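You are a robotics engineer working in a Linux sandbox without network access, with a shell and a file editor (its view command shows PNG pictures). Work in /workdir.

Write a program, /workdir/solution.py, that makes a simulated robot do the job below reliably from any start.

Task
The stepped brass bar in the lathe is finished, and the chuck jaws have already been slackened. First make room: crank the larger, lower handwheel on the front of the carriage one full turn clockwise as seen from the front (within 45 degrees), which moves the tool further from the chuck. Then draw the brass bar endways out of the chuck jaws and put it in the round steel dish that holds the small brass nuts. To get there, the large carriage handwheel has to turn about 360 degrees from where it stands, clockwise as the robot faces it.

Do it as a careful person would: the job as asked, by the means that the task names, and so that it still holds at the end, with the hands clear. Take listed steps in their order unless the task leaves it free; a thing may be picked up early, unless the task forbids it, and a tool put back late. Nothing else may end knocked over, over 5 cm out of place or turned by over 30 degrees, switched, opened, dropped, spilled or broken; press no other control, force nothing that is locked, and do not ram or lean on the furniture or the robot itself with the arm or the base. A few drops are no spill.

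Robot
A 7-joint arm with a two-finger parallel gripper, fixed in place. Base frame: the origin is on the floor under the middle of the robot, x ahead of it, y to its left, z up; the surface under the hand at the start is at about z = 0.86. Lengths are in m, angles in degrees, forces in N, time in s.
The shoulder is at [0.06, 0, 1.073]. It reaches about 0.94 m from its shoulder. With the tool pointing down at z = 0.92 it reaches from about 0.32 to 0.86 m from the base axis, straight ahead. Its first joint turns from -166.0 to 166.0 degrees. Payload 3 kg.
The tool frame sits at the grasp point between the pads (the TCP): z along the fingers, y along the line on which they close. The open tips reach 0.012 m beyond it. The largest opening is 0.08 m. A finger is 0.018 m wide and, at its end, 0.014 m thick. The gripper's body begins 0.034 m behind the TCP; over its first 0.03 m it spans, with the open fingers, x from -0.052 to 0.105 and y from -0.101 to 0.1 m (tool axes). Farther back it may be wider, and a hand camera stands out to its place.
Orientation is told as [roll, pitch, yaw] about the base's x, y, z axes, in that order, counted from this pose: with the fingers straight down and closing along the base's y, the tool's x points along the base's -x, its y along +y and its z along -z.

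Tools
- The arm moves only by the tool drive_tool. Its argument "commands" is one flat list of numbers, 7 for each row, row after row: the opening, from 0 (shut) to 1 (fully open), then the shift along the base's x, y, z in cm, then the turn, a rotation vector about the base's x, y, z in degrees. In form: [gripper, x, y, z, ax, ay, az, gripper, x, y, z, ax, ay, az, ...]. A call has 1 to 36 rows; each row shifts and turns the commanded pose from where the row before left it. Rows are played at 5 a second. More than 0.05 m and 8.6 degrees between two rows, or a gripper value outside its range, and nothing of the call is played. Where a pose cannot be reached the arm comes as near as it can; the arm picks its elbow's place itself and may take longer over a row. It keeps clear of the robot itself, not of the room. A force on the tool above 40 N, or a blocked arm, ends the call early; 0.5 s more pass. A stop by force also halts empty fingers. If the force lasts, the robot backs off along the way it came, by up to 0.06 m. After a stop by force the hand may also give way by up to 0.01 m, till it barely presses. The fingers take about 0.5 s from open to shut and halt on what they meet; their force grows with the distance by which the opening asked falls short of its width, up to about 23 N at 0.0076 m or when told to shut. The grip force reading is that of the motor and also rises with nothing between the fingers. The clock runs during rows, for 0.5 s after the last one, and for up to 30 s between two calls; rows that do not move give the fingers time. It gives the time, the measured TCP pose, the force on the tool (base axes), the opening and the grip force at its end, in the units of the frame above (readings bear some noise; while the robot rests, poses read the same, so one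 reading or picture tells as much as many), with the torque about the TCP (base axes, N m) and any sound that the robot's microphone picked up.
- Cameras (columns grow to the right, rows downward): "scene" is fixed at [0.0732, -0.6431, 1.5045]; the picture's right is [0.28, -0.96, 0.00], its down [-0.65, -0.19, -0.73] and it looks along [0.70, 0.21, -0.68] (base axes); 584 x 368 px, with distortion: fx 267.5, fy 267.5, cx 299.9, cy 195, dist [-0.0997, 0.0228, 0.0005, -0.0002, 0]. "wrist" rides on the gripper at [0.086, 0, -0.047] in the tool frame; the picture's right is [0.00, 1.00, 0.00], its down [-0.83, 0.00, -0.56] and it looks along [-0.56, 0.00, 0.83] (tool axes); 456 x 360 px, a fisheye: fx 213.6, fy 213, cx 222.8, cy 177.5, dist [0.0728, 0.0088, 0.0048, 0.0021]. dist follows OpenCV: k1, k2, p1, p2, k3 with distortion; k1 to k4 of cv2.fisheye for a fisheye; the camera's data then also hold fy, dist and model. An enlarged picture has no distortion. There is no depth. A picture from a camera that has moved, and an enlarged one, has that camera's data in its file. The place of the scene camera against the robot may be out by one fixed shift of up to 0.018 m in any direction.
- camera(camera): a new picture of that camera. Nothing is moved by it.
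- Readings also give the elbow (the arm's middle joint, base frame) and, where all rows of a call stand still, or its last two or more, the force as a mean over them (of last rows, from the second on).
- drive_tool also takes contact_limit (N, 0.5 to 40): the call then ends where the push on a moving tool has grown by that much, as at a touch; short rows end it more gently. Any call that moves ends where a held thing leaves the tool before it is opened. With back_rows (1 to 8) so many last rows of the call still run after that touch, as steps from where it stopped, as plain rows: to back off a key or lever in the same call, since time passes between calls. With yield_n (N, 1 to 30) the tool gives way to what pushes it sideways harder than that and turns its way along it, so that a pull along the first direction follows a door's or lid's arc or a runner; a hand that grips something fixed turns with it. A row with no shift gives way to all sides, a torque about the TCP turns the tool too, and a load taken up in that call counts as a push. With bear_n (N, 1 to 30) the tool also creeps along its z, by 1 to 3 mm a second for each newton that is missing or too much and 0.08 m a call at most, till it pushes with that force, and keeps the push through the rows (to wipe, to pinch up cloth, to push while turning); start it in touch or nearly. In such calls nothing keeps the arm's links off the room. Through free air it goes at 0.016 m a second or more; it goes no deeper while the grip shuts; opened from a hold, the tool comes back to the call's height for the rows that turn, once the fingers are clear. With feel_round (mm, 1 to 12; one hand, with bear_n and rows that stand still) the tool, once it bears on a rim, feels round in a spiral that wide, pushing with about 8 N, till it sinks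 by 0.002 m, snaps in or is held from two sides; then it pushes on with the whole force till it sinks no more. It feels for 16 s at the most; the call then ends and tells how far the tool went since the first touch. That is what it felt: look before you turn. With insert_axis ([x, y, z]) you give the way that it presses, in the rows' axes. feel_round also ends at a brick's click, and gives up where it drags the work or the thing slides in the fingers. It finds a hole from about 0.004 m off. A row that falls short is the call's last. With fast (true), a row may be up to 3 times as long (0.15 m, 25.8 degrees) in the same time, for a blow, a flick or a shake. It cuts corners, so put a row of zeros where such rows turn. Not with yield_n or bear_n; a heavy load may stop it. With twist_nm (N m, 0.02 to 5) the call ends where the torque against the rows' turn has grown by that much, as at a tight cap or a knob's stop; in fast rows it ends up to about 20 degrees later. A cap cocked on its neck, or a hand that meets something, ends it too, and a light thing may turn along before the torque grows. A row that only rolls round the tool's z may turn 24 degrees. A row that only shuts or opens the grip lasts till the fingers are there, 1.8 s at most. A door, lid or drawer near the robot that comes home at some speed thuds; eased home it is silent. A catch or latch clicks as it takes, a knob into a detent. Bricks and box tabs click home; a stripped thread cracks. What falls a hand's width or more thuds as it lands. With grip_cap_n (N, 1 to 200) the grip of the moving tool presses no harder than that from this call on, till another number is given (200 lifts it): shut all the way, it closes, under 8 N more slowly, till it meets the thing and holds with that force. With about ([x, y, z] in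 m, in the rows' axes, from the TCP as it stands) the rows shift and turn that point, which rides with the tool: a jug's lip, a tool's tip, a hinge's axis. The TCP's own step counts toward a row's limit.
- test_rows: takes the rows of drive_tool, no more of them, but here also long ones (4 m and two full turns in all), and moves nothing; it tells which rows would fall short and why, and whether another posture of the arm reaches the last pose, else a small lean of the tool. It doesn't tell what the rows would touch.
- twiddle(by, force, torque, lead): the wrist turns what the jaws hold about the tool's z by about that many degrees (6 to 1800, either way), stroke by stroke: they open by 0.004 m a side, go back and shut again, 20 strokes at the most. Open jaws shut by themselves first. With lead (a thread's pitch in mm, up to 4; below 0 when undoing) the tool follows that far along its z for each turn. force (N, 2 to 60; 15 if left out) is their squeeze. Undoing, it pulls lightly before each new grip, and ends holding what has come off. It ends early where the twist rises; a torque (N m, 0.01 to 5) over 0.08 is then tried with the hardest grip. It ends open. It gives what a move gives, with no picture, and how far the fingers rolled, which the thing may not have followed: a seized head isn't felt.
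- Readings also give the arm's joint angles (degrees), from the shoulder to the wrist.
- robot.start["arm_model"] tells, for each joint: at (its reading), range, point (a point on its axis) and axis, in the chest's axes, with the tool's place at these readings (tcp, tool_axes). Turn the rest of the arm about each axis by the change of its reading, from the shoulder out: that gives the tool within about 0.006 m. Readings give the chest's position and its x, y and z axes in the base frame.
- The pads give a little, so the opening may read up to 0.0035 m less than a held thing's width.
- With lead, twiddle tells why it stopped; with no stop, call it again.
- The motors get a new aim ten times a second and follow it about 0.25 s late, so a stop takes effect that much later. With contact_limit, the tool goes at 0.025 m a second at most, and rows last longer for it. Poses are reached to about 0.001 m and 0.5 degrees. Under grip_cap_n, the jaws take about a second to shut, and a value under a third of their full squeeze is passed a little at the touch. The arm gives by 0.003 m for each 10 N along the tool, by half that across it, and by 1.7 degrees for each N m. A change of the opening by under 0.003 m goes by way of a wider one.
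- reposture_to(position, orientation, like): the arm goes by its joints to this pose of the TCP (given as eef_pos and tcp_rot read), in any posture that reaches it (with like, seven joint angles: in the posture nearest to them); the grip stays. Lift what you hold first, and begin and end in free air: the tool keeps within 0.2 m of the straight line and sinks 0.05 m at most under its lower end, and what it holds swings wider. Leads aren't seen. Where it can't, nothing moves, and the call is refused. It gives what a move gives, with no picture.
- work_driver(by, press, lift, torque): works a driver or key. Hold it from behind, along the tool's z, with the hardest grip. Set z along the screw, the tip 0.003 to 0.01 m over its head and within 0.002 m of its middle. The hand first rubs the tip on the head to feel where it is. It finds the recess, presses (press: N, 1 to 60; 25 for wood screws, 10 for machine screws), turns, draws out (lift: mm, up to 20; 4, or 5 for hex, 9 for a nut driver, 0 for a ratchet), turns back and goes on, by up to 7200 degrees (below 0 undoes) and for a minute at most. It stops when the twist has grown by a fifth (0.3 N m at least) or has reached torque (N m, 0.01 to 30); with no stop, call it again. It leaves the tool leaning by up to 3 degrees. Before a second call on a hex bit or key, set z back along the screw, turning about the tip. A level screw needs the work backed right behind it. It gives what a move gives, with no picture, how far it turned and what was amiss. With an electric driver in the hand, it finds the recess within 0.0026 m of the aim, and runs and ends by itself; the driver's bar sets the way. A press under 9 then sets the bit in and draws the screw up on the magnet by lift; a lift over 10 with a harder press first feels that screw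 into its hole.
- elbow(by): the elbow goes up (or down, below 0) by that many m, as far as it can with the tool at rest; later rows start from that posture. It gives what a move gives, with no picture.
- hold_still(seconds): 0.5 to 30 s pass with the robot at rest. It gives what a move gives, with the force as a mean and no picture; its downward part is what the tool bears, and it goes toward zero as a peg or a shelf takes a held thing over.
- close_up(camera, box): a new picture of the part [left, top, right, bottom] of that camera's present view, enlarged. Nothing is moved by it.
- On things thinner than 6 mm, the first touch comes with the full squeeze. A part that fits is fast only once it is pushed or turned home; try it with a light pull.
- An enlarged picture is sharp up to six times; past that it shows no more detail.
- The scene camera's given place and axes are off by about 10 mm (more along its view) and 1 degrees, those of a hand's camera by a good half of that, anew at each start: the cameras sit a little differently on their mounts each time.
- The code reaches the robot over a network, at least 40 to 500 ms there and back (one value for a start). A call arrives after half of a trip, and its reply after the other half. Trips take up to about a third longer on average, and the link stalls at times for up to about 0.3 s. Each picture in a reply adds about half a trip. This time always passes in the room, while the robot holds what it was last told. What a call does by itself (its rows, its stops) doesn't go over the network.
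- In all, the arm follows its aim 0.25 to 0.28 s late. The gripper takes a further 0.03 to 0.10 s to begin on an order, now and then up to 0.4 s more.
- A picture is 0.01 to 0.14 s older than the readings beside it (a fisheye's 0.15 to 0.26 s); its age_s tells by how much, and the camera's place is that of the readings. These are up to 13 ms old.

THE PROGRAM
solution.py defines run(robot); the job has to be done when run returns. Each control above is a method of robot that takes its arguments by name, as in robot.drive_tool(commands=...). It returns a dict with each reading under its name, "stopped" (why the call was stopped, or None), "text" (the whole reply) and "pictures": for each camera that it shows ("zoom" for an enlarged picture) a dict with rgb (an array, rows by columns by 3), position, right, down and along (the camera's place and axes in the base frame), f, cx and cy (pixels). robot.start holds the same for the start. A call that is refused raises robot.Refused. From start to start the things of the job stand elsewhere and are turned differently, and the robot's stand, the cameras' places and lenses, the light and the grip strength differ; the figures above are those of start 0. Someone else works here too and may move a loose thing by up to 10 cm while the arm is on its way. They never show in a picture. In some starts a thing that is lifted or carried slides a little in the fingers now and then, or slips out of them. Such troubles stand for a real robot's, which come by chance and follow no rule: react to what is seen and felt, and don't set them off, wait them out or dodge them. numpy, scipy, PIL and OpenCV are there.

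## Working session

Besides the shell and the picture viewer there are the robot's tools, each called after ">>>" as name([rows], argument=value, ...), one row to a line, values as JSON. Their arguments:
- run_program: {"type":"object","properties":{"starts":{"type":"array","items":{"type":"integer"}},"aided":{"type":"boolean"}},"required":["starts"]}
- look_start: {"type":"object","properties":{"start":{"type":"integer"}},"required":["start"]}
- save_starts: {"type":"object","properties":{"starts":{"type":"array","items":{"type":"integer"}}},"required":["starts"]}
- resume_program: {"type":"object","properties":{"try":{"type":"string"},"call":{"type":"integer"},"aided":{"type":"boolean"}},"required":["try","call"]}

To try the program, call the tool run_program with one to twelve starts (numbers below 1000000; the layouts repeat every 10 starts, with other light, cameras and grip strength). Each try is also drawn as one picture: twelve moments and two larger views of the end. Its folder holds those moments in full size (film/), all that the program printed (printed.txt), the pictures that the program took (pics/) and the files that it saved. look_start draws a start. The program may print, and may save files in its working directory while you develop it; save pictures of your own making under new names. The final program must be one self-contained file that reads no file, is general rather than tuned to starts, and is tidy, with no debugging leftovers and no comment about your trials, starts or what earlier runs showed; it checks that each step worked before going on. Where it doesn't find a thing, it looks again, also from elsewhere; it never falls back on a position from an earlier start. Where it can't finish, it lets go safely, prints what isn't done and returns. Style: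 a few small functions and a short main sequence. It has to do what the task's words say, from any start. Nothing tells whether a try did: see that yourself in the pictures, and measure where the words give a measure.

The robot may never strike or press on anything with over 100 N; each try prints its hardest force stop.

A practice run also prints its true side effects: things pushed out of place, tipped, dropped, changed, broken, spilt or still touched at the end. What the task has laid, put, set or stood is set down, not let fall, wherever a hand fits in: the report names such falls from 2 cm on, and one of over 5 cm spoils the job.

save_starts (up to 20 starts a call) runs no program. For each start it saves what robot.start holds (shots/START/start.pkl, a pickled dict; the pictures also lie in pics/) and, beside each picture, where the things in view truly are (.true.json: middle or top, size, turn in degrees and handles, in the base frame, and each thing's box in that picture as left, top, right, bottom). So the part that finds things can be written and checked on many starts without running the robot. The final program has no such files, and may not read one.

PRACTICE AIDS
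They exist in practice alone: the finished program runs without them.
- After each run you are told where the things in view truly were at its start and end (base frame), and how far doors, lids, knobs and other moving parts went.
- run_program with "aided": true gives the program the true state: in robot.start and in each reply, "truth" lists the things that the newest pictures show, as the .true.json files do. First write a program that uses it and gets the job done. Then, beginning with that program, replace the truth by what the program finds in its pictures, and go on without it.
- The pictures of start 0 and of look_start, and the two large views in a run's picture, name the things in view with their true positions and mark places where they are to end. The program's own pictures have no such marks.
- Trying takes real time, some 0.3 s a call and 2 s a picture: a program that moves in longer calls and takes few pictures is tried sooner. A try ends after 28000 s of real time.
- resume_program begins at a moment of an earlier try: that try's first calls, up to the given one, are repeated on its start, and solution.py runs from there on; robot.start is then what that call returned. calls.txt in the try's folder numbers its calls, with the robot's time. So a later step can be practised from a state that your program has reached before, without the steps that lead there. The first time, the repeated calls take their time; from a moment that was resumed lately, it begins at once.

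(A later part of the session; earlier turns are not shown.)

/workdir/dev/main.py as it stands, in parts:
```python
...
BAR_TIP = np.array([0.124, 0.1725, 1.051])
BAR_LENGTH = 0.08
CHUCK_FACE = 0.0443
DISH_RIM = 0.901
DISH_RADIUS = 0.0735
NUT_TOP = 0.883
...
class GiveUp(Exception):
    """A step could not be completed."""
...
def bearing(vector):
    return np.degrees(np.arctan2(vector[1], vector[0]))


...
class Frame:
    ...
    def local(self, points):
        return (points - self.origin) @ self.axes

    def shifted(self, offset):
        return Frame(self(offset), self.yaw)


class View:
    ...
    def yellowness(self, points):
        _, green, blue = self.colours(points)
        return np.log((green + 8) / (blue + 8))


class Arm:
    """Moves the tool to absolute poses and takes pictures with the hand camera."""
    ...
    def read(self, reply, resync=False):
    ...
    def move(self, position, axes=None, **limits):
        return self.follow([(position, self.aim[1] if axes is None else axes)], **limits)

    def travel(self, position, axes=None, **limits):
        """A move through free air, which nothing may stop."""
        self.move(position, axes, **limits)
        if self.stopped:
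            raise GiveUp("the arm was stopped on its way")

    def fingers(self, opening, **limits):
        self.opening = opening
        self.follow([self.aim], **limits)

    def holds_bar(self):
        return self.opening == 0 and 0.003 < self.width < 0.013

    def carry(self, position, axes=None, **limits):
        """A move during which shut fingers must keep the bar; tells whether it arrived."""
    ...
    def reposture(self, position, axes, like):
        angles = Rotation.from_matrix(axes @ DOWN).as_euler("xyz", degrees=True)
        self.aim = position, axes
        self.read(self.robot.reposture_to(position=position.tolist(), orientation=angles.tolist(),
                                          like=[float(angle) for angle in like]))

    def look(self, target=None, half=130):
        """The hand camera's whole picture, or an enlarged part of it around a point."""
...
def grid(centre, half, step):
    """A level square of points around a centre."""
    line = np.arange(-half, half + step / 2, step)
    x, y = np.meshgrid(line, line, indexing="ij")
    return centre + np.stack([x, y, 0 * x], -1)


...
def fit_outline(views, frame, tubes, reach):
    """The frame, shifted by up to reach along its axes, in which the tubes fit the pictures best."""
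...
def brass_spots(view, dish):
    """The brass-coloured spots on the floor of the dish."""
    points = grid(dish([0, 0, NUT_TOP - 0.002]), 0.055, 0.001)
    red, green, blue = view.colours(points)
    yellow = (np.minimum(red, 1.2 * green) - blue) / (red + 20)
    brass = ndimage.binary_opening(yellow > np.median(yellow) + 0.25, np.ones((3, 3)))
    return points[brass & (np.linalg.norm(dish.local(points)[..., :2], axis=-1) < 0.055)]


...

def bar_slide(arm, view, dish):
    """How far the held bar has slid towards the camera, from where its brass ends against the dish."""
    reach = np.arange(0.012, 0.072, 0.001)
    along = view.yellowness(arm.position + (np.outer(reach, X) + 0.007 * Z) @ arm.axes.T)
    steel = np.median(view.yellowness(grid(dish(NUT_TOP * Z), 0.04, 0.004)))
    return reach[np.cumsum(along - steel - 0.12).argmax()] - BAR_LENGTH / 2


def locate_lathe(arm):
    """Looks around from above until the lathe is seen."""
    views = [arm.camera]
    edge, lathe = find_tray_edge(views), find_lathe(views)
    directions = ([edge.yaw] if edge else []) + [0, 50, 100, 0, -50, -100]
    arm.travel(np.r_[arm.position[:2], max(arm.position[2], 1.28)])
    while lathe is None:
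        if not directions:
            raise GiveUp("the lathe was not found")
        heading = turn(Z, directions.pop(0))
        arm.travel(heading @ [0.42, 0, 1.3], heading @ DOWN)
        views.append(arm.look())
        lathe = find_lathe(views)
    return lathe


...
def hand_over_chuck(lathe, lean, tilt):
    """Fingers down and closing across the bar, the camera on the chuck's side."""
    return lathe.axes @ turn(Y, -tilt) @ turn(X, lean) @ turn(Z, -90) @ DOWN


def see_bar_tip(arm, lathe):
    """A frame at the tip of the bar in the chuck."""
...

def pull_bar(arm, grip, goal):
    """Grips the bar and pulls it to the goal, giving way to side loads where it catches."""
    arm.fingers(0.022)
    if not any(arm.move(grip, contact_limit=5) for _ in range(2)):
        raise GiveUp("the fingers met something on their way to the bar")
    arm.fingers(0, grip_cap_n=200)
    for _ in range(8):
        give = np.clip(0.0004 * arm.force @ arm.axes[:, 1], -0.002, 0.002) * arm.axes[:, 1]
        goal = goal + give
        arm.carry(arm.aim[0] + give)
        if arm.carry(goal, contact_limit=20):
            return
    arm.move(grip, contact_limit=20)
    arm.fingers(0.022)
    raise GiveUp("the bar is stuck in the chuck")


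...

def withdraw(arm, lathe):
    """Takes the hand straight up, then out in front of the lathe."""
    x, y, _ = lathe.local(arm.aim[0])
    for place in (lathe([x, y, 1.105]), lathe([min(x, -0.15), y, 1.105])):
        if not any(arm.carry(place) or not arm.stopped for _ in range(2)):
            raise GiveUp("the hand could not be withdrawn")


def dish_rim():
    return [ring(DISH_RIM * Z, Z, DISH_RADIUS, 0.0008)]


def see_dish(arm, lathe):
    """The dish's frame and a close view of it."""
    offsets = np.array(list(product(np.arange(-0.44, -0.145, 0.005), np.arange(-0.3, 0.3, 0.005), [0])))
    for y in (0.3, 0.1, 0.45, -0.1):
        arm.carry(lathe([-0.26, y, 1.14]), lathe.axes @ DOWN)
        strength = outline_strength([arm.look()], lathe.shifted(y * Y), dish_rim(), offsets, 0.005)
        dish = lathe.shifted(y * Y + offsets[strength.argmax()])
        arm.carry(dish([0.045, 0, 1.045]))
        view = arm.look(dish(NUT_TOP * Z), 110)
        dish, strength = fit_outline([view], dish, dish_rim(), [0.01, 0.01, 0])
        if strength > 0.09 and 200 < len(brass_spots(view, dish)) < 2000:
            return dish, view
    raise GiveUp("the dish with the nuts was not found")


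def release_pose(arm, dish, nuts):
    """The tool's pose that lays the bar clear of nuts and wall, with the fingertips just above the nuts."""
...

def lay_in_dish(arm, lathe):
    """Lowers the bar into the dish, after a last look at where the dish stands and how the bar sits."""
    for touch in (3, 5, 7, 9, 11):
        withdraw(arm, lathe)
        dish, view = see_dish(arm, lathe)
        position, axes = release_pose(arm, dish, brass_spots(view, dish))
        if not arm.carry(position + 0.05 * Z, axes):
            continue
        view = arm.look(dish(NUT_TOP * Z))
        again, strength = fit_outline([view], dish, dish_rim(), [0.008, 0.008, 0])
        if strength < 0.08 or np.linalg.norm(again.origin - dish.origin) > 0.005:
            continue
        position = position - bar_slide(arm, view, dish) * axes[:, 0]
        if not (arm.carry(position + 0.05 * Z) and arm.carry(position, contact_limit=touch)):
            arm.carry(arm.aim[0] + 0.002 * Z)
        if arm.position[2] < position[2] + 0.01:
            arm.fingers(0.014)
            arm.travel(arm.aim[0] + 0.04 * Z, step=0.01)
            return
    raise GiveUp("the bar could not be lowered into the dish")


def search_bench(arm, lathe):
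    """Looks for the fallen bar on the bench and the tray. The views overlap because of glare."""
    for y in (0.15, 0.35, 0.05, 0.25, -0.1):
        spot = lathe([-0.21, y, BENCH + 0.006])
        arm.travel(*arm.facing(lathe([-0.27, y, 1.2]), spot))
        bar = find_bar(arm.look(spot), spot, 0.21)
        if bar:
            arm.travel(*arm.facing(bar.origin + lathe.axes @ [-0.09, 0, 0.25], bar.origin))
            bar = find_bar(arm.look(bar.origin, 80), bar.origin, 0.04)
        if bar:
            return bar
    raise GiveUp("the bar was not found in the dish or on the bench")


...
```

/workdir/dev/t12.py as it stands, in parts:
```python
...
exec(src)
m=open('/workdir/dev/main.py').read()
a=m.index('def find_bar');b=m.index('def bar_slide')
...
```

```bash
cd /workdir; python3 - <<'E'
s=open('dev/main.py').read()
def rep(a,b):
    global s
    assert s.count(a)==1,a
    s=s.replace(a,b)
rep("0.003 < self.width < 0.013","0.0015 < self.width < 0.013")
rep("BAR_LENGTH = 0.08\n","BAR_LENGTH = 0.08\nBAR_GRIP = 0.0135\nBAR_IN_JAWS = 0.052\n")
a=s.index("def bar_slide(");b=s.index("def locate_lathe(")
s=s[:a]+'''def bar_overhang(arm, view, dish):
    """How far the held bar's middle lies towards the camera, from where its brass ends against the dish."""
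    reach = np.arange(0.012, 0.076, 0.001)
    along = view.yellowness(arm.position + (np.outer(reach, X) + 0.009 * Z) @ arm.axes.T)
    steel = np.median(view.yellowness(grid(dish(NUT_TOP * Z), 0.04, 0.004)))
    return reach[np.cumsum(np.sign(along - steel - 0.12)).argmax()] - BAR_LENGTH / 2


'''+s[b:]
a=s.index("def pull_bar(");b=s.index("def withdraw(")
s=s[:a]+'''def pull_bar(arm, grip):
    """Grips the bar and pulls it endways, giving way to side loads; tells whether it came out."""
    arm.fingers(0, grip_cap_n=200)
    goal = grip(-(BAR_IN_JAWS + 0.014) * Y)
    for limit in (10, 12, 14, 16):
        give = np.clip(0.0004 * arm.force @ arm.axes[:, 1], -0.002, 0.002) * arm.axes[:, 1]
        goal = goal + give
        arm.carry(arm.aim[0] + give)
        arm.carry(goal, contact_limit=limit)
        if np.linalg.norm(arm.position - goal) < 0.007:
            return True
    arm.carry(grip.origin, contact_limit=16)
    return False


def draw_bar(arm, lathe):
    """Draws the bar out by its free end. Held on only a little of its hexagon, it can't wedge in the jaws."""
    direction, axes = bearing(lathe(BAR_TIP)), hand_over_chuck(lathe, 8, 16)
    arm.reposture(lathe([-0.05, 0.1, 1.25]), axes, [direction, 10, 0, 95, 5, 65, direction - lathe.yaw + 85])
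    for _ in range(3):
        arm.fingers(0.022)
        grip = see_bar_tip(arm, lathe).shifted(BAR_GRIP * Y - 0.005 * axes[:, 2] @ lathe.axes)
        arm.travel(grip.origin - 0.05 * axes[:, 2], axes)
        with suppress(Dropped):
            if any(arm.move(grip.origin, contact_limit=5) for _ in range(2)) and pull_bar(arm, grip):
                return
        arm.fingers(0.022)
        arm.travel(arm.aim[0] - 0.05 * axes[:, 2])
    raise GiveUp("the bar could not be drawn out of the jaws")


'''+s[b:]
rep("arm.carry(dish([0.045, 0, 1.045]))\n        view = arm.look(dish(NUT_TOP * Z), 110)","arm.carry(dish([0.066, 0, 1.07]))\n        view = arm.look(dish(NUT_TOP * Z), 100)")
rep("np.linalg.norm(dish.local(points)[..., :2], axis=-1) < 0.055)]","np.linalg.norm(dish.local(points)[..., :2], axis=-1) < 0.045)]")
rep("points = grid(dish([0, 0, NUT_TOP - 0.002]), 0.055, 0.001)","points = grid(dish([0, 0, NUT_TOP - 0.002]), 0.05, 0.001)")
a=s.index("def lay_in_dish(");b=s.index("def search_bench(")
s=s[:a]+'''def lay_in_dish(arm, lathe):
    """Lays the bar in the dish after a last look. The hand draws back as it sinks, so a sagging bar lies down."""
    for allowed_gap in (0.01, 0.02, 0.03, 0.04, 0.05):
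        withdraw(arm, lathe)
        dish, view = see_dish(arm, lathe)
        position, axes = release_pose(arm, dish, brass_spots(view, dish))
        if not arm.carry(position + 0.05 * Z, axes):
            continue
        view = arm.look(dish(NUT_TOP * Z))
        again, strength = fit_outline([view], dish, dish_rim(), [0.008, 0.008, 0])
        if strength < 0.08 or np.linalg.norm(again.origin - dish.origin) > 0.005:
            continue
        position = position - bar_overhang(arm, view, dish) * np.cross(Z, axes[:, 1])
        if not arm.carry(position, contact_limit=4):
            arm.carry(arm.aim[0] + 0.002 * Z)
        if arm.position[2] < position[2] + allowed_gap:
            arm.fingers(0.014)
            arm.travel(arm.aim[0] + 0.04 * Z, step=0.01)
            return
    raise GiveUp("the bar could not be lowered into the dish")


'''+s[b:]
open('dev/main.py','w').write(s)
E
python3 - <<'E'
import numpy as np
DOWN=np.diag([-1.,1,-1]);print(np.cross([0,0,1],DOWN[:,1]),DOWN[:,0])
E
cat > dev/e31.py <<'E'

# ---- dev only: trace of draw and lay
def _bar(robot,L):
    b=[x for x in robot.camera(camera='wrist').get('truth',[]) if 'stepped' in x['name']]
    return (np.round(1000*L.local(np.array(b[0]['centre']))).astype(int).tolist(),b[0]['tilt'],b[0]['yaw']) if b else None
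_read=Arm.read
def _r(self,reply,resync=False):
    ok=_read(self,reply,resync)
    if not ok and self.opening<.025 and getattr(self,'on',0):print('STOP',(reply.get('stopped') or 'reach')[15:60],self.position[2],end=' | ')
    return ok
Arm.read=_r
_pull=pull_bar
def pull_bar(arm,grip):
    arm.on=1;r=_pull(arm,grip);arm.L=grip;print('pull',r,arm.width,_bar(arm.robot,grip),end=' | ');return r
_over=bar_overhang
def bar_overhang(arm,view,dish):
    r=_over(arm,view,dish);print('over',round(1000*r),arm.width,_bar(arm.robot,dish),end=' | ');return r
_spots=brass_spots
def brass_spots(v,d):
    r=_spots(v,d);print(len(r),end=' ');return r
_fb=find_bar
def find_bar(v,c,h):
    r=_fb(v,c,h);print('found',r and np.round(1000*(r.origin-c)),end=' | ');return r
E
cat dev/main.py dev/e31.py > solution.py; awk 'length>115' dev/main.py
```

```text
[-1.  0.  0.] [-1.  0.  0.]
```

>>> run_program(starts=[15152,69,3033,68], aided=true)

```text
start 15152: the program ran to its end; ended at 210 s after 119 calls; force stops 0; side effects: none; picture: runs/055_start15152/film.png
truly, at the start (base frame, m): large carriage handwheel middle [0.64, 0.231, 0.92], turned to 1890.0 degrees (shut 0.0, open 360.0); stepped brass bar middle [0.592, 0.483, 1.051], turned 45.0 degrees; steel parts dish middle [0.296, 0.218, 0.881], turned -35.0 degrees; tool post lever middle [0.673, 0.278, 1.101], turned to 0.0 degrees (shut 0.0, open 90.0); chuck jaw middle [0.574, 0.469, 1.045], slid to 0.0008 (shut -0.001, open 0.009); direction switch middle [0.394, 0.486, 0.985], turned to 45.0 degrees (shut -45.0, open 45.0); chuck jaw middle [0.594, 0.488, 1.075], slid to 0.0008 (shut -0.001, open 0.009); swarf-covered tool holder middle [0.67, 0.335, 1.073], turned -45.0 degrees; lathe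 chuck middle [0.564, 0.511, 1.052], turned to -0.0 degrees (shut 0.0, open 360.0); black rubber mat middle [0.47, 0.613, 1.127], turned -45.0 degrees; cross slide handwheel middle [0.626, 0.197, 0.998], turned to 0.0 degrees (shut 0.0, open 360.0); speed dial middle [0.34, 0.541, 0.987], turned to 40.0 degrees (shut -120.0, open 120.0); red stop button middle [0.392, 0.488, 0.932], slid to -0.0 (shut 0.0, open 0.005); top slide middle [0.703, 0.282, 1.038], slid to -0.0 (shut -0.008, open 0.03); spare union nut middle [0.316, 0.233, 0.878], turned -12.0 degrees; spare union nut middle [0.317, 0.203, 0.878], turned -35.0 degrees
truly, at the end (base frame, m): large carriage handwheel middle [0.654, 0.217, 0.92], turned to 2251.1 degrees (shut 0.0, open 360.0); stepped brass bar middle [0.299, 0.209, 0.878], turned -167.0 degrees; steel parts dish middle [0.296, 0.218, 0.881], turned -35.0 degrees; spare union nut middle [0.316, 0.233, 0.878], turned -12.0 degrees; spare union nut middle [0.287, 0.242, 0.878], turned 11.0 degrees; spare union nut middle [0.317, 0.203, 0.878], turned -35.0 degrees; spare union nut middle [0.27, 0.217, 0.878], turned 34.0 degrees; spare union nut middle [0.288, 0.193, 0.878], turned 57.0 degrees; direction switch middle [0.394, 0.486, 0.985], turned to 45.0 degrees (shut -45.0, open 45.0); chuck jaw middle [0.574, 0.469, 1.045], slid to 0.0008 (shut -0.001, open 0.009); cross slide handwheel middle [0.64, 0.183, 0.998], turned to 0.2 degrees (shut 0.0, open 360.0); green start button middle [0.336, 0.546, 0.932], slid to -0.0 (shut 0.0, open 0.005); lathe chuck middle [0.564, 0.511, 1.052], turned to -0.0 degrees (shut 0.0, open 360.0); chuck jaw middle [0.594, 0.488, 1.075], slid to 0.0008 (shut -0.001, open 0.009); swarf-covered tool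 holder middle [0.684, 0.321, 1.073], turned -45.0 degrees; tool post lever middle [0.688, 0.264, 1.101], turned to 0.0 degrees (shut 0.0, open 90.0)
truly, parts that move: large carriage handwheel turns from 0 (shut) to 360 (open) degrees: 1890 at the start, 1888.3 to 2251.1 on the way, 2251.1 at the end; tool post lever turns from 0 (shut) to 90 (open) degrees: 0 at the start, 0 to 0 on the way, 0 at the end; chuck jaw slides from -1 (shut) to 9 (open) mm: 0.8 at the start, 0.8 to 0.8 on the way, 0.8 at the end; direction switch turns from -45 (shut) to 45 (open) degrees: 45 at the start, 45 to 45 on the way, 45 at the end; lathe chuck turns from 0 (shut) to 360 (open) degrees: -0 at the start, -0 to -0 on the way, -0 at the end; cross slide handwheel turns from 0 (shut) to 360 (open) degrees: 0 at the start, 0 to 0.2 on the way, 0.2 at the end; speed dial turns from -120 (shut) to 120 (open) degrees: 40 at the start, 40 to 40 on the way, 40 at the end; red stop button slides from 0 (shut) to 5 (open) mm: -0 at the start, -0 to -0 on the way, -0 at the end
pull True 0.0071 ([3, -36, -6], 94, 22.0) | 736 736 over 29 0.0071 ([-27, 6, 935], 86, 119.0) | 1168 found [ -6. -10.   0.] |

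start 69: the program ran to its end; ended at 179 s after 119 calls; force stops 0; side effects: none; picture: runs/055_start69/film.png
truly, at the start (base frame, m): large carriage handwheel middle [0.373, -0.64, 0.92], turned to 1890.0 degrees (shut 0.0, open 360.0); stepped brass bar middle [0.624, -0.591, 1.051], turned -45.0 degrees; steel parts dish middle [0.519, -0.172, 0.881], turned 12.0 degrees; cross slide handwheel middle [0.338, -0.626, 0.998], turned to 0.0 degrees (shut 0.0, open 360.0); tool post lever middle [0.419, -0.673, 1.101], turned to 0.0 degrees (shut 0.0, open 90.0); swarf-covered tool holder middle [0.476, -0.67, 1.073], turned -135.0 degrees; top slide middle [0.423, -0.703, 1.038], slid to -0.0 (shut -0.008, open 0.03); feed lever middle [0.313, -0.704, 0.93], turned to 0.0 degrees (shut 0.0, open 50.0); cross slide middle [0.428, -0.719, 1.004], slid to 0.0 (shut -0.02, open 0.012); small top slide handwheel middle [0.344, -0.782, 1.033], turned to 0.0 degrees (shut 0.0, open 360.0); chuck jaw middle [0.61, -0.574, 1.045], slid to 0.0008 (shut -0.001, open 0.009)
truly, at the end (base frame, m): large carriage handwheel middle [0.359, -0.654, 0.92], turned to 2251.6 degrees (shut 0.0, open 360.0); stepped brass bar middle [0.51, -0.176, 0.878], turned 127.0 degrees; steel parts dish middle [0.519, -0.172, 0.881], turned 12.0 degrees; speed dial middle [0.682, -0.34, 0.987], turned to 40.0 degrees (shut -120.0, open 120.0); spare union nut middle [0.532, -0.195, 0.878], turned 104.0 degrees; spare union nut middle [0.544, -0.167, 0.878], turned 12.0 degrees; direction switch middle [0.628, -0.394, 0.985], turned to 45.0 degrees (shut -45.0, open 45.0); spare union nut middle [0.502, -0.192, 0.878], turned 81.0 degrees; spare union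 nut middle [0.522, -0.147, 0.878], turned 35.0 degrees; spare union nut middle [0.495, -0.162, 0.878], turned 58.0 degrees; green start button middle [0.687, -0.336, 0.932], slid to -0.0 (shut 0.0, open 0.005); red stop button middle [0.63, -0.392, 0.932], slid to -0.0 (shut 0.0, open 0.005); red isolator switch middle [0.767, -0.138, 0.93], turned to 90.0 degrees (shut 0.0, open 90.0); black rubber mat middle [0.755, -0.47, 1.127], turned -135.0 degrees; belt door middle [0.853, -0.369, 1.015], turned to 0.0 degrees (shut 0.0, open 88.0); lathe chuck middle [0.652, -0.563, 1.052], turned to -0.0 degrees (shut 0.0, open 360.0)
truly, parts that move: large carriage handwheel turns from 0 (shut) to 360 (open) degrees: 1890 at the start, 1887.3 to 2251.6 on the way, 2251.6 at the end; cross slide handwheel turns from 0 (shut) to 360 (open) degrees: 0 at the start, 0 to 0.2 on the way, 0.2 at the end; tool post lever turns from 0 (shut) to 90 (open) degrees: 0 at the start, 0 to 0 on the way, 0 at the end; top slide slides from -8 (shut) to 30 (open) mm: -0 at the start, -0 to -0 on the way, -0 at the end; feed lever turns from 0 (shut) to 50 (open) degrees: 0 at the start, 0 to 0.1 on the way, 0.1 at the end; cross slide slides from -20 (shut) to 12 (open) mm: 0 at the start, 0 to 0 on the way, 0 at the end; small top slide handwheel turns from 0 (shut) to 360 (open) degrees: 0 at the start, 0 to 0 on the way, 0 at the end; chuck jaw slides from -1 (shut) to 9 (open) mm: 0.8 at the start, 0.8 to 0.8 on the way, 0.8 at the end
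pull True 0.0068 ([1, -39, -4], 91, -49.0) | 750 750 over 29 0.0068 ([-27, 11, 938], 77, 35.0) | 1226 found [-11.   6.   0.] |

start 3033: the program ran to its end; ended at 183 s after 119 calls; force stops 0; side effects: none; picture: runs/055_start3033/film.png
truly, at the start (base frame, m): large carriage handwheel middle [0.616, -0.289, 0.92], turned to 1890.0 degrees (shut 0.0, open 360.0); stepped brass bar middle [0.76, -0.077, 1.051], turned 0.0 degrees; steel parts dish middle [0.448, 0.032, 0.881], turned -24.0 degrees; cross slide handwheel middle [0.582, -0.304, 0.998], turned to 0.0 degrees (shut 0.0, open 360.0)
truly, at the end (base frame, m): large carriage handwheel middle [0.616, -0.309, 0.92], turned to 2254.2 degrees (shut 0.0, open 360.0); stepped brass bar middle [0.448, 0.038, 0.878], turned 173.0 degrees; steel parts dish middle [0.448, 0.032, 0.881], turned -24.0 degrees; direction switch middle [0.622, 0.065, 0.985], turned to 45.0 degrees (shut -45.0, open 45.0); speed dial middle [0.623, 0.142, 0.987], turned to 40.0 degrees (shut -120.0, open 120.0); red stop button middle [0.623, 0.068, 0.932], slid to -0.0 (shut 0.0, open 0.005); spare union nut middle [0.472, 0.021, 0.878], turned -24.0 degrees; spare union nut middle [0.465, 0.051, 0.878], turned -1.0 degrees; spare union nut middle [0.446, 0.006, 0.878], turned 68.0 degrees; spare union nut middle [0.435, 0.054, 0.878], turned 22.0 degrees; spare union nut middle [0.423, 0.026, 0.878], turned 45.0 degrees; green start button middle [0.624, 0.148, 0.932], slid to -0.0 (shut 0.0, open 0.005); chuck jaw middle [0.738, -0.075, 1.045], slid to 0.0008 (shut -0.001, open 0.009); lathe chuck middle [0.759, -0.038, 1.052], turned to -0.0 degrees (shut 0.0, open 360.0); black rubber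 mat middle [0.766, 0.101, 1.127], turned -90.0 degrees; chuck jaw middle [0.765, -0.075, 1.075], slid to 0.0008 (shut -0.001, open 0.009)
truly, parts that move: large carriage handwheel turns from 0 (shut) to 360 (open) degrees: 1890 at the start, 1886.8 to 2254.2 on the way, 2254.2 at the end; cross slide handwheel turns from 0 (shut) to 360 (open) degrees: 0 at the start, 0 to 0.2 on the way, 0.2 at the end; tool post lever turns from 0 (shut) to 90 (open) degrees: 0 at the start, 0 to 0 on the way, 0 at the end; direction switch turns from -45 (shut) to 45 (open) degrees: 45 at the start, 45 to 45 on the way, 45 at the end; chuck jaw slides from -1 (shut) to 9 (open) mm: 0.8 at the start, 0.8 to 0.8 on the way, 0.8 at the end; lathe chuck turns from 0 (shut) to 360 (open) degrees: -0 at the start, -0 to -0 on the way, -0 at the end; red stop button slides from 0 (shut) to 5 (open) mm: -0 at the start, -0 to -0 on the way, -0 at the end; speed dial turns from -120 (shut) to 120 (open) degrees: 40 at the start, 40 to 40 on the way, 40 at the end
pull True 0.0072 ([4, -41, -5], 90, -1.0) | 786 786 over 26 0.0071 ([-26, 11, 933], 71, 116.0) | 1229 found [-2.  5.  0.] |

start 68: the program ran to its end; ended at 180 s after 122 calls; force stops 0; side effects: none; picture: runs/055_start68/film.png
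truly, at the start (base frame, m): large carriage handwheel middle [0.428, 0.514, 0.92], turned to 1890.0 degrees (shut 0.0, open 360.0); stepped brass bar middle [0.379, 0.766, 1.051], turned 45.0 degrees; steel parts dish middle [0.15, 0.481, 0.881], turned 69.0 degrees; tool post lever middle [0.461, 0.561, 1.101], turned to 0.0 degrees (shut 0.0, open 90.0); tailstock clamp lever middle [0.667, 0.405, 1.043], turned to 0.0 degrees (shut 0.0, open 60.0); small top slide handwheel middle [0.569, 0.486, 1.033], turned to 0.0 degrees (shut 0.0, open 360.0); cross slide handwheel middle [0.414, 0.48, 0.998], turned to 0.0 degrees (shut 0.0, open 360.0); top slide middle [0.491, 0.565, 1.038], slid to -0.0 (shut -0.008, open 0.03); tailstock quill middle [0.62, 0.526, 1.052], slid to 0.0 (shut 0.0, open 0.036); tailstock handwheel middle [0.752, 0.393, 1.054], turned to 0.0 degrees (shut 0.0, open 360.0); feed lever middle [0.492, 0.455, 0.93], turned to 0.0 degrees (shut 0.0, open 50.0); swarf-covered tool holder middle [0.458, 0.618, 1.073], turned -45.0 degrees; cross slide middle [0.506, 0.569, 1.004], slid to 0.0 (shut -0.02, open 0.012)
truly, at the end (base frame, m): large carriage handwheel middle [0.442, 0.5, 0.92], turned to 2251.1 degrees (shut 0.0, open 360.0); stepped brass bar middle [0.145, 0.481, 0.878], turned -77.0 degrees; steel parts dish middle [0.15, 0.481, 0.881], turned 69.0 degrees; spare union nut middle [0.159, 0.505, 0.878], turned 69.0 degrees; spare union nut middle [0.176, 0.48, 0.878], turned 161.0 degrees; spare union nut middle [0.13, 0.497, 0.878], turned 92.0 degrees; spare union nut middle [0.158, 0.456, 0.878], turned 138.0 degrees; spare union nut middle [0.128, 0.466, 0.878], turned 115.0 degrees; cross slide handwheel middle [0.428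, 0.465, 0.998], turned to 0.2 degrees (shut 0.0, open 360.0); direction switch middle [0.182, 0.769, 0.985], turned to 45.0 degrees (shut -45.0, open 45.0); swarf-covered tool holder middle [0.472, 0.604, 1.073], turned -45.0 degrees; tool post lever middle [0.475, 0.546, 1.101], turned to 0.0 degrees (shut 0.0, open 90.0); chuck jaw middle [0.362, 0.752, 1.045], slid to 0.0008 (shut -0.001, open 0.009); red stop button middle [0.18, 0.771, 0.932], slid to -0.0 (shut 0.0, open 0.005); chuck jaw middle [0.382, 0.771, 1.075], slid to 0.0008 (shut -0.001, open 0.009); lathe chuck middle [0.351, 0.793, 1.052], turned to 0.0 degrees (shut 0.0, open 360.0)
truly, parts that move: large carriage handwheel turns from 0 (shut) to 360 (open) degrees: 1890 at the start, 1890 to 2251.1 on the way, 2251.1 at the end; tool post lever turns from 0 (shut) to 90 (open) degrees: 0 at the start, 0 to 0 on the way, 0 at the end; tailstock clamp lever turns from 0 (shut) to 60 (open) degrees: 0 at the start, 0 to 0 on the way, 0 at the end; small top slide handwheel turns from 0 (shut) to 360 (open) degrees: 0 at the start, 0 to 0 on the way, 0 at the end; cross slide handwheel turns from 0 (shut) to 360 (open) degrees: 0 at the start, 0 to 0.2 on the way, 0.2 at the end; top slide slides from -8 (shut) to 30 (open) mm: -0 at the start, -0 to -0 on the way, -0 at the end; tailstock quill slides from 0 (shut) to 36 (open) mm: 0 at the start, 0 to 0 on the way, 0 at the end; tailstock handwheel turns from 0 (shut) to 360 (open) degrees: 0 at the start, 0 to 0 on the way, 0 at the end
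pull True 0.0072 ([1, -37, -4], 90, -51.0) | 712 712 over 27 0.0074 ([-25, -13, 937], 79, -149.0) | 1176 found [-6. -4.  0.] |
```

```bash
cd /workdir && cp dev/main.py solution.py && wc solution.py && cat solution.py | sed -n 1,330p
```

```text
  700  3823 32115 solution.py
"""Cranks the lathe's carriage back one turn, then moves the brass bar from the chuck to the dish.

The lathe's frame has its origin on the floor under the large handwheel's pivot, x pointing into
the lathe and y along the bed towards the chuck. Lengths are in m, angles in degrees.
"""
from contextlib import suppress
from itertools import combinations, product

import cv2
import numpy as np
from scipy import ndimage
from scipy.optimize import least_squares
from scipy.spatial.transform import Rotation

X, Y, Z = np.eye(3)
DOWN = np.diag([-1.0, 1.0, -1.0])
FULL_OPENING = 0.08
FINGERTIP = 0.012

BENCH = 0.86
TRAY_FRONT = -0.094
STOP_BUTTON = np.array([-0.013, 0.357, 0.932])
BUTTON_SPACING = 0.08
WHEEL = np.array([-0.0237, 0.0, 0.918])
SMALL_WHEEL = np.array([-0.0571, -0.0131, 0.9974])
HANDLE_RADIUS = 0.034
HANDLE_GRIP = -0.055
TRAVEL_PER_TURN = 0.02
BAR_TIP = np.array([0.124, 0.1725, 1.051])
BAR_LENGTH = 0.08
BAR_GRIP = 0.0135
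BAR_IN_JAWS = 0.052
CHUCK_FACE = 0.0443
DISH_RIM = 0.901
DISH_RADIUS = 0.0735
NUT_TOP = 0.883

# Hand postures that keep the camera off the small wheel and the gripper off the tray. Columns:
# handle angle, dip, lean, heading, and the handle's place between the pads (tool x, tool z).
CRANK_POSTURES = np.array([
    (0, 9, -3, 5, 0.001, 0.003),
    (30, 9, 3, 5, 0.0, 0.003),
    (60, 12, 18, 5, 0.0, 0.003),
    (90, 20, 27, 5, -0.001, 0.004),
    (120, 25, 23, 12, -0.0015, 0.005),
    (150, 28, 20, 19, -0.0025, 0.006),
    (165, 35, 26, 20, -0.003, 0.006),
    (180, 36, 23, 20, -0.0025, 0.006),
    (210, 33, 16, 14, -0.001, 0.005),
    (240, 26, 9, 8, 0.0, 0.004),
    (270, 17, 3, 5, 0.0, 0.003),
    (315, 11, -3, 5, 0.0, 0.003),
])


class GiveUp(Exception):
    """A step could not be completed."""


class Dropped(GiveUp):
    """The bar is no longer between the fingers."""


def turn(axis, degrees):
    return Rotation.from_rotvec(np.radians(degrees) * axis).as_matrix()


def bearing(vector):
    return np.degrees(np.arctan2(vector[1], vector[0]))


def wrapped(degrees):
    return (degrees + 180) % 360 - 180


def unit(vectors):
    return vectors / np.linalg.norm(vectors, axis=-1, keepdims=True)


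class Frame:
    """An upright frame: an origin and a yaw in the base frame."""

    def __init__(self, origin, yaw=0.0):
        self.origin, self.yaw, self.axes = np.asarray(origin, float), yaw, turn(Z, yaw)

    def __call__(self, points):
        return self.origin + np.asarray(points) @ self.axes.T

    def local(self, points):
        return (points - self.origin) @ self.axes

    def shifted(self, offset):
        return Frame(self(offset), self.yaw)


class View:
    """A picture together with the camera that took it."""

    def __init__(self, picture, position=None):
        self.picture = picture
        self.rgb = np.asarray(picture["rgb"], np.float32)
        self.position = np.array(picture["position"] if position is None else position, float)
        axes = np.column_stack([picture[name] for name in ("right", "down", "along")])
        self.axes = Rotation.from_matrix(axes).as_matrix()
        self.centre = np.array([picture["cx"], picture["cy"]])
        self.focal = np.array([picture["f"], picture.get("fy", picture["f"])])

    def corrected(self, error):
        """The same view with the camera's mounting error (shift, rotation vector) taken out."""
        view = View(self.picture, self.position + self.axes @ error[:3])
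        view.axes = self.axes @ Rotation.from_rotvec(error[3:]).as_matrix()
        return view

    def lens(self, rays):
        """Pixels at which rays, given in the camera's axes, are seen."""
        if self.picture.get("model") != "fisheye":
            return self.centre + self.focal * rays[..., :2] / np.maximum(rays[..., 2:], 1e-4)
        side = np.linalg.norm(rays[..., :2], axis=-1, keepdims=True) + 1e-9
        angle = np.arctan2(side, rays[..., 2:])
        radius = angle * np.polyval([*self.picture["dist"][::-1], 1], angle ** 2)
        return self.centre + self.focal * rays[..., :2] * radius / side

    def pixels(self, points):
        return self.lens((points - self.position) @ self.axes)

    def colours(self, points):
        """Red, green and blue at these points; zero outside the picture."""
        u, v = np.moveaxis(self.pixels(points), -1, 0)
        return [ndimage.map_coordinates(self.rgb[..., k], [v, u], order=1) for k in range(3)]

    def yellowness(self, points):
        _, green, blue = self.colours(points)
        return np.log((green + 8) / (blue + 8))


class Arm:
    """Moves the tool to absolute poses and takes pictures with the hand camera."""

    def __init__(self, robot):
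        self.robot, self.opening = robot, FULL_OPENING
        self.read(robot.start, resync=True)
        self.camera = View(robot.start["pictures"]["wrist"])
        self.mount = (self.camera.position - self.position) @ self.axes, self.axes.T @ self.camera.axes
        self.camera_error = np.zeros(6)

    def read(self, reply, resync=False):
        self.position, self.width = np.array(reply["eef_pos"]), reply["gripper_width"]
        self.axes = Rotation.from_euler("xyz", reply["tcp_rot"], degrees=True).as_matrix() @ DOWN
        self.joints, self.force = reply["joint angles"], np.array(reply["force"])
        self.stopped = bool(reply.get("stopped"))
        arrived = not self.stopped and "out of reach" not in reply.get("text", "")
        if resync or not arrived:
            self.aim = self.position, self.axes
        return arrived

    def rows(self, poses, step):
        rows, (position, axes) = [], self.aim
        for next_position, next_axes in poses:
            shift = next_position - position
            spin = Rotation.from_matrix(next_axes @ axes.T).as_rotvec(degrees=True)
            count = int(max(np.linalg.norm(shift) / step, np.linalg.norm(spin) / 8)) + 1
            row = [self.opening / FULL_OPENING, *(100 * shift / count), *(spin / count)]
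            rows += [[float(value) for value in row]] * count
            position, axes = next_position, next_axes
        return rows

    def reaches(self, poses):
        rows = self.rows(poses, 0.04)[:36]
        return "would fall short" not in self.robot.test_rows(commands=sum(rows, []))["text"]

    def follow(self, poses, step=0.04, **limits):
        """Goes through the poses; tells whether it did so without being stopped."""
        rows, self.aim = self.rows(poses, step), poses[-1]
        for first in range(0, len(rows), 36):
            reply = self.robot.drive_tool(commands=sum(rows[first:first + 36], []), **limits)
            if not self.read(reply):
                return False
        return True

    def move(self, position, axes=None, **limits):
        return self.follow([(position, self.aim[1] if axes is None else axes)], **limits)

    def travel(self, position, axes=None, **limits):
        """A move through free air, which nothing may stop."""
        self.move(position, axes, **limits)
        if self.stopped:
            raise GiveUp("the arm was stopped on its way")

    def fingers(self, opening, **limits):
        self.opening = opening
        self.follow([self.aim], **limits)

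    def holds_bar(self):
        return self.opening == 0 and 0.0015 < self.width < 0.013

    def carry(self, position, axes=None, **limits):
        """A move during which shut fingers must keep the bar; tells whether it arrived."""
        arrived = self.move(position, axes, **limits)
        if self.opening == 0 and not arrived:
            self.fingers(0)
        if self.opening == 0 and not self.holds_bar():
            raise Dropped("the bar is not between the fingers")
        return arrived

    def reposture(self, position, axes, like):
        angles = Rotation.from_matrix(axes @ DOWN).as_euler("xyz", degrees=True)
        self.aim = position, axes
        self.read(self.robot.reposture_to(position=position.tolist(), orientation=angles.tolist(),
                                          like=[float(angle) for angle in like]))

    def look(self, target=None, half=130):
        """The hand camera's whole picture, or an enlarged part of it around a point."""
        self.read(self.robot.hold_still(seconds=0.5))
        if target is None:
            picture = self.robot.camera(camera="wrist")["pictures"]["wrist"]
        else:
            ray = ((target - self.position) @ self.axes - self.mount[0]) @ self.mount[1]
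            size = np.array(self.camera.rgb.shape[1::-1])
            u, v = np.clip(self.camera.lens(ray), half, size - half).astype(int).tolist()
            box = [u - half, v - half, u + half, v + half]
            picture = self.robot.close_up(camera="wrist", box=box)["pictures"]["zoom"]
        return View(picture, self.position + self.axes @ self.mount[0]).corrected(self.camera_error)

    def facing(self, eye, target, roll=0.0):
        """The tool pose that puts the hand camera at the eye point, looking at the target."""
        along = unit(target - eye)
        right = unit(np.cross(Z, along))
        camera = turn(along, roll) @ np.column_stack([right, np.cross(along, right), along])
        axes = camera @ self.mount[1].T
        return eye - axes @ self.mount[0], axes


def grid(centre, half, step):
    """A level square of points around a centre."""
    line = np.arange(-half, half + step / 2, step)
    x, y = np.meshgrid(line, line, indexing="ij")
    return centre + np.stack([x, y, 0 * x], -1)


def find_tray_edge(views):
    """A frame on the line where the wooden bench meets the front of the lathe's blue tray."""
    found = []
    for view in views:
        points = grid(np.r_[view.position[:2], BENCH + 0.003], 0.7, 0.003)
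        red, _, blue = view.colours(points)
        tray, wood = blue > 1.35 * red + 5, red > 1.15 * blue + 3
        found.append(points[ndimage.maximum_filter(tray, 7) & ndimage.maximum_filter(wood, 7)])
    points, best = np.vstack(found), (0,)
    for yaw in np.arange(-180, 180, 0.5):
        counts, edges = np.histogram(points @ turn(Z, yaw)[:, 0], np.arange(0.2, 1.2, 0.004))
        best = max(best, (counts.max(), yaw, edges[counts.argmax()] + 0.002))
    if best[0] < 60:
        return None
    edge = Frame(turn(Z, best[1]) @ [best[2], 0, 0], best[1])
    for band in (0.02, 0.012, 0.012):
        x, y, _ = edge.local(points).T
        slope, offset = np.polyfit(y[abs(x) < band], x[abs(x) < band], 1)
        edge = Frame(edge([offset, 0, 0]), edge.yaw - np.degrees(np.arctan(slope)))
    return edge


def find_lathe(views):
    """The lathe's frame, roughly: from the tray's edge and the red and green buttons behind it."""
    edge = find_tray_edge(views)
    if edge is None:
        return None
    y = np.arange(-1, 1, 0.002)
    x = STOP_BUTTON[0] - TRAY_FRONT + np.arange(-0.012, 0.013, 0.002)
    spots = np.stack(np.meshgrid(x, y, STOP_BUTTON[2]), -1)[:, :, 0]
    score = 0
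    for view in views:
        red, green, blue = ndimage.gaussian_filter(view.colours(edge(spots)), (0, 2, 2))
        redness = ((red - np.maximum(green, blue)) / (red + 20)).max(1)
        red, green, blue = ndimage.gaussian_filter(view.colours(edge(spots + BUTTON_SPACING * Y)), (0, 2, 2))
        greenness = ((green - (red + blue) / 2) / (green + 20)).max(1)
        score = score + np.clip(redness - 0.2, 0, 1) * np.clip(greenness - 0.1, 0, 1)
    if score.max() < 0.01:
        return None
    return edge.shifted([-TRAY_FRONT, y[score.argmax()] - STOP_BUTTON[1], 0])


def camera_error(views):
    """The hand camera's mounting error, from features that several views share."""
    sift, features, pairs = cv2.SIFT_create(contrastThreshold=0.01), [], []
    for view in views:
        keys, codes = sift.detectAndCompute(cv2.cvtColor(view.rgb.astype(np.uint8), cv2.COLOR_RGB2GRAY), None)
        flat = (np.array([key.pt for key in keys]) - view.centre) / view.focal
        features.append((view, unit(np.c_[flat, np.ones(len(flat))]), codes))
    for (one, rays, codes), (other, other_rays, other_codes) in combinations(features, 2):
        matches = [best for best, second in cv2.BFMatcher().knnMatch(codes, other_codes, 2)
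                   if best.distance < 0.7 * second.distance]
        if len(matches) > 12:
            pairs.append((one, rays[[match.queryIdx for match in matches]],
                          other, other_rays[[match.trainIdx for match in matches]]))

    def misses(error):
        spin, out = Rotation.from_rotvec(error[3:]).as_matrix(), [0.02 * error]
        for one, rays, other, other_rays in pairs:
            base = one.position - other.position + (one.axes - other.axes) @ error[:3]
            a, b = rays @ (one.axes @ spin).T, other_rays @ (other.axes @ spin).T
            plane_a, plane_b = np.cross(base, a), np.cross(base, b)
            out.append((plane_a * b).sum(1) / np.sqrt((plane_a ** 2 + plane_b ** 2).sum(1)))
        return np.concatenate(out)

    error = np.zeros(6)
    for scale in (0.02, 0.005, 0.001):
        fit = least_squares(misses, error, loss="cauchy", f_scale=scale, x_scale=0.01)
        error = fit.x
    return error if (abs(fit.fun) < 0.002).sum() > 150 else None


def ring(centre, axis, radius, thickness=0.0):
    """A hoop as a tube: points on its middle line, its direction there, and half its thickness."""
    spokes = np.array([turn(axis, angle) @ np.roll(axis, 1) for angle in range(0, 360, 6)])
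    return centre + radius * spokes, np.cross(axis, spokes), thickness


def rod(start, end, thickness=0.0, count=12):
    points = np.linspace(start, end, count)
    return points, np.tile(unit(points[-1] - points[0]), (count, 1)), thickness


def outline_strength(views, frame, tubes, offsets, blur):
    """How sharply the pictures change across the tubes' outlines, for each offset of the tubes."""
    strengths = []
    for view, (middles, directions, thickness) in product(views, tubes):
        middles, directions = frame(middles), directions @ frame.axes.T
        across = np.cross(directions, middles - view.position)
        half = thickness / np.sqrt(1 - thickness ** 2 / (across ** 2).sum(1, keepdims=True))
        middles = middles + (offsets @ frame.axes.T)[:, None]
```

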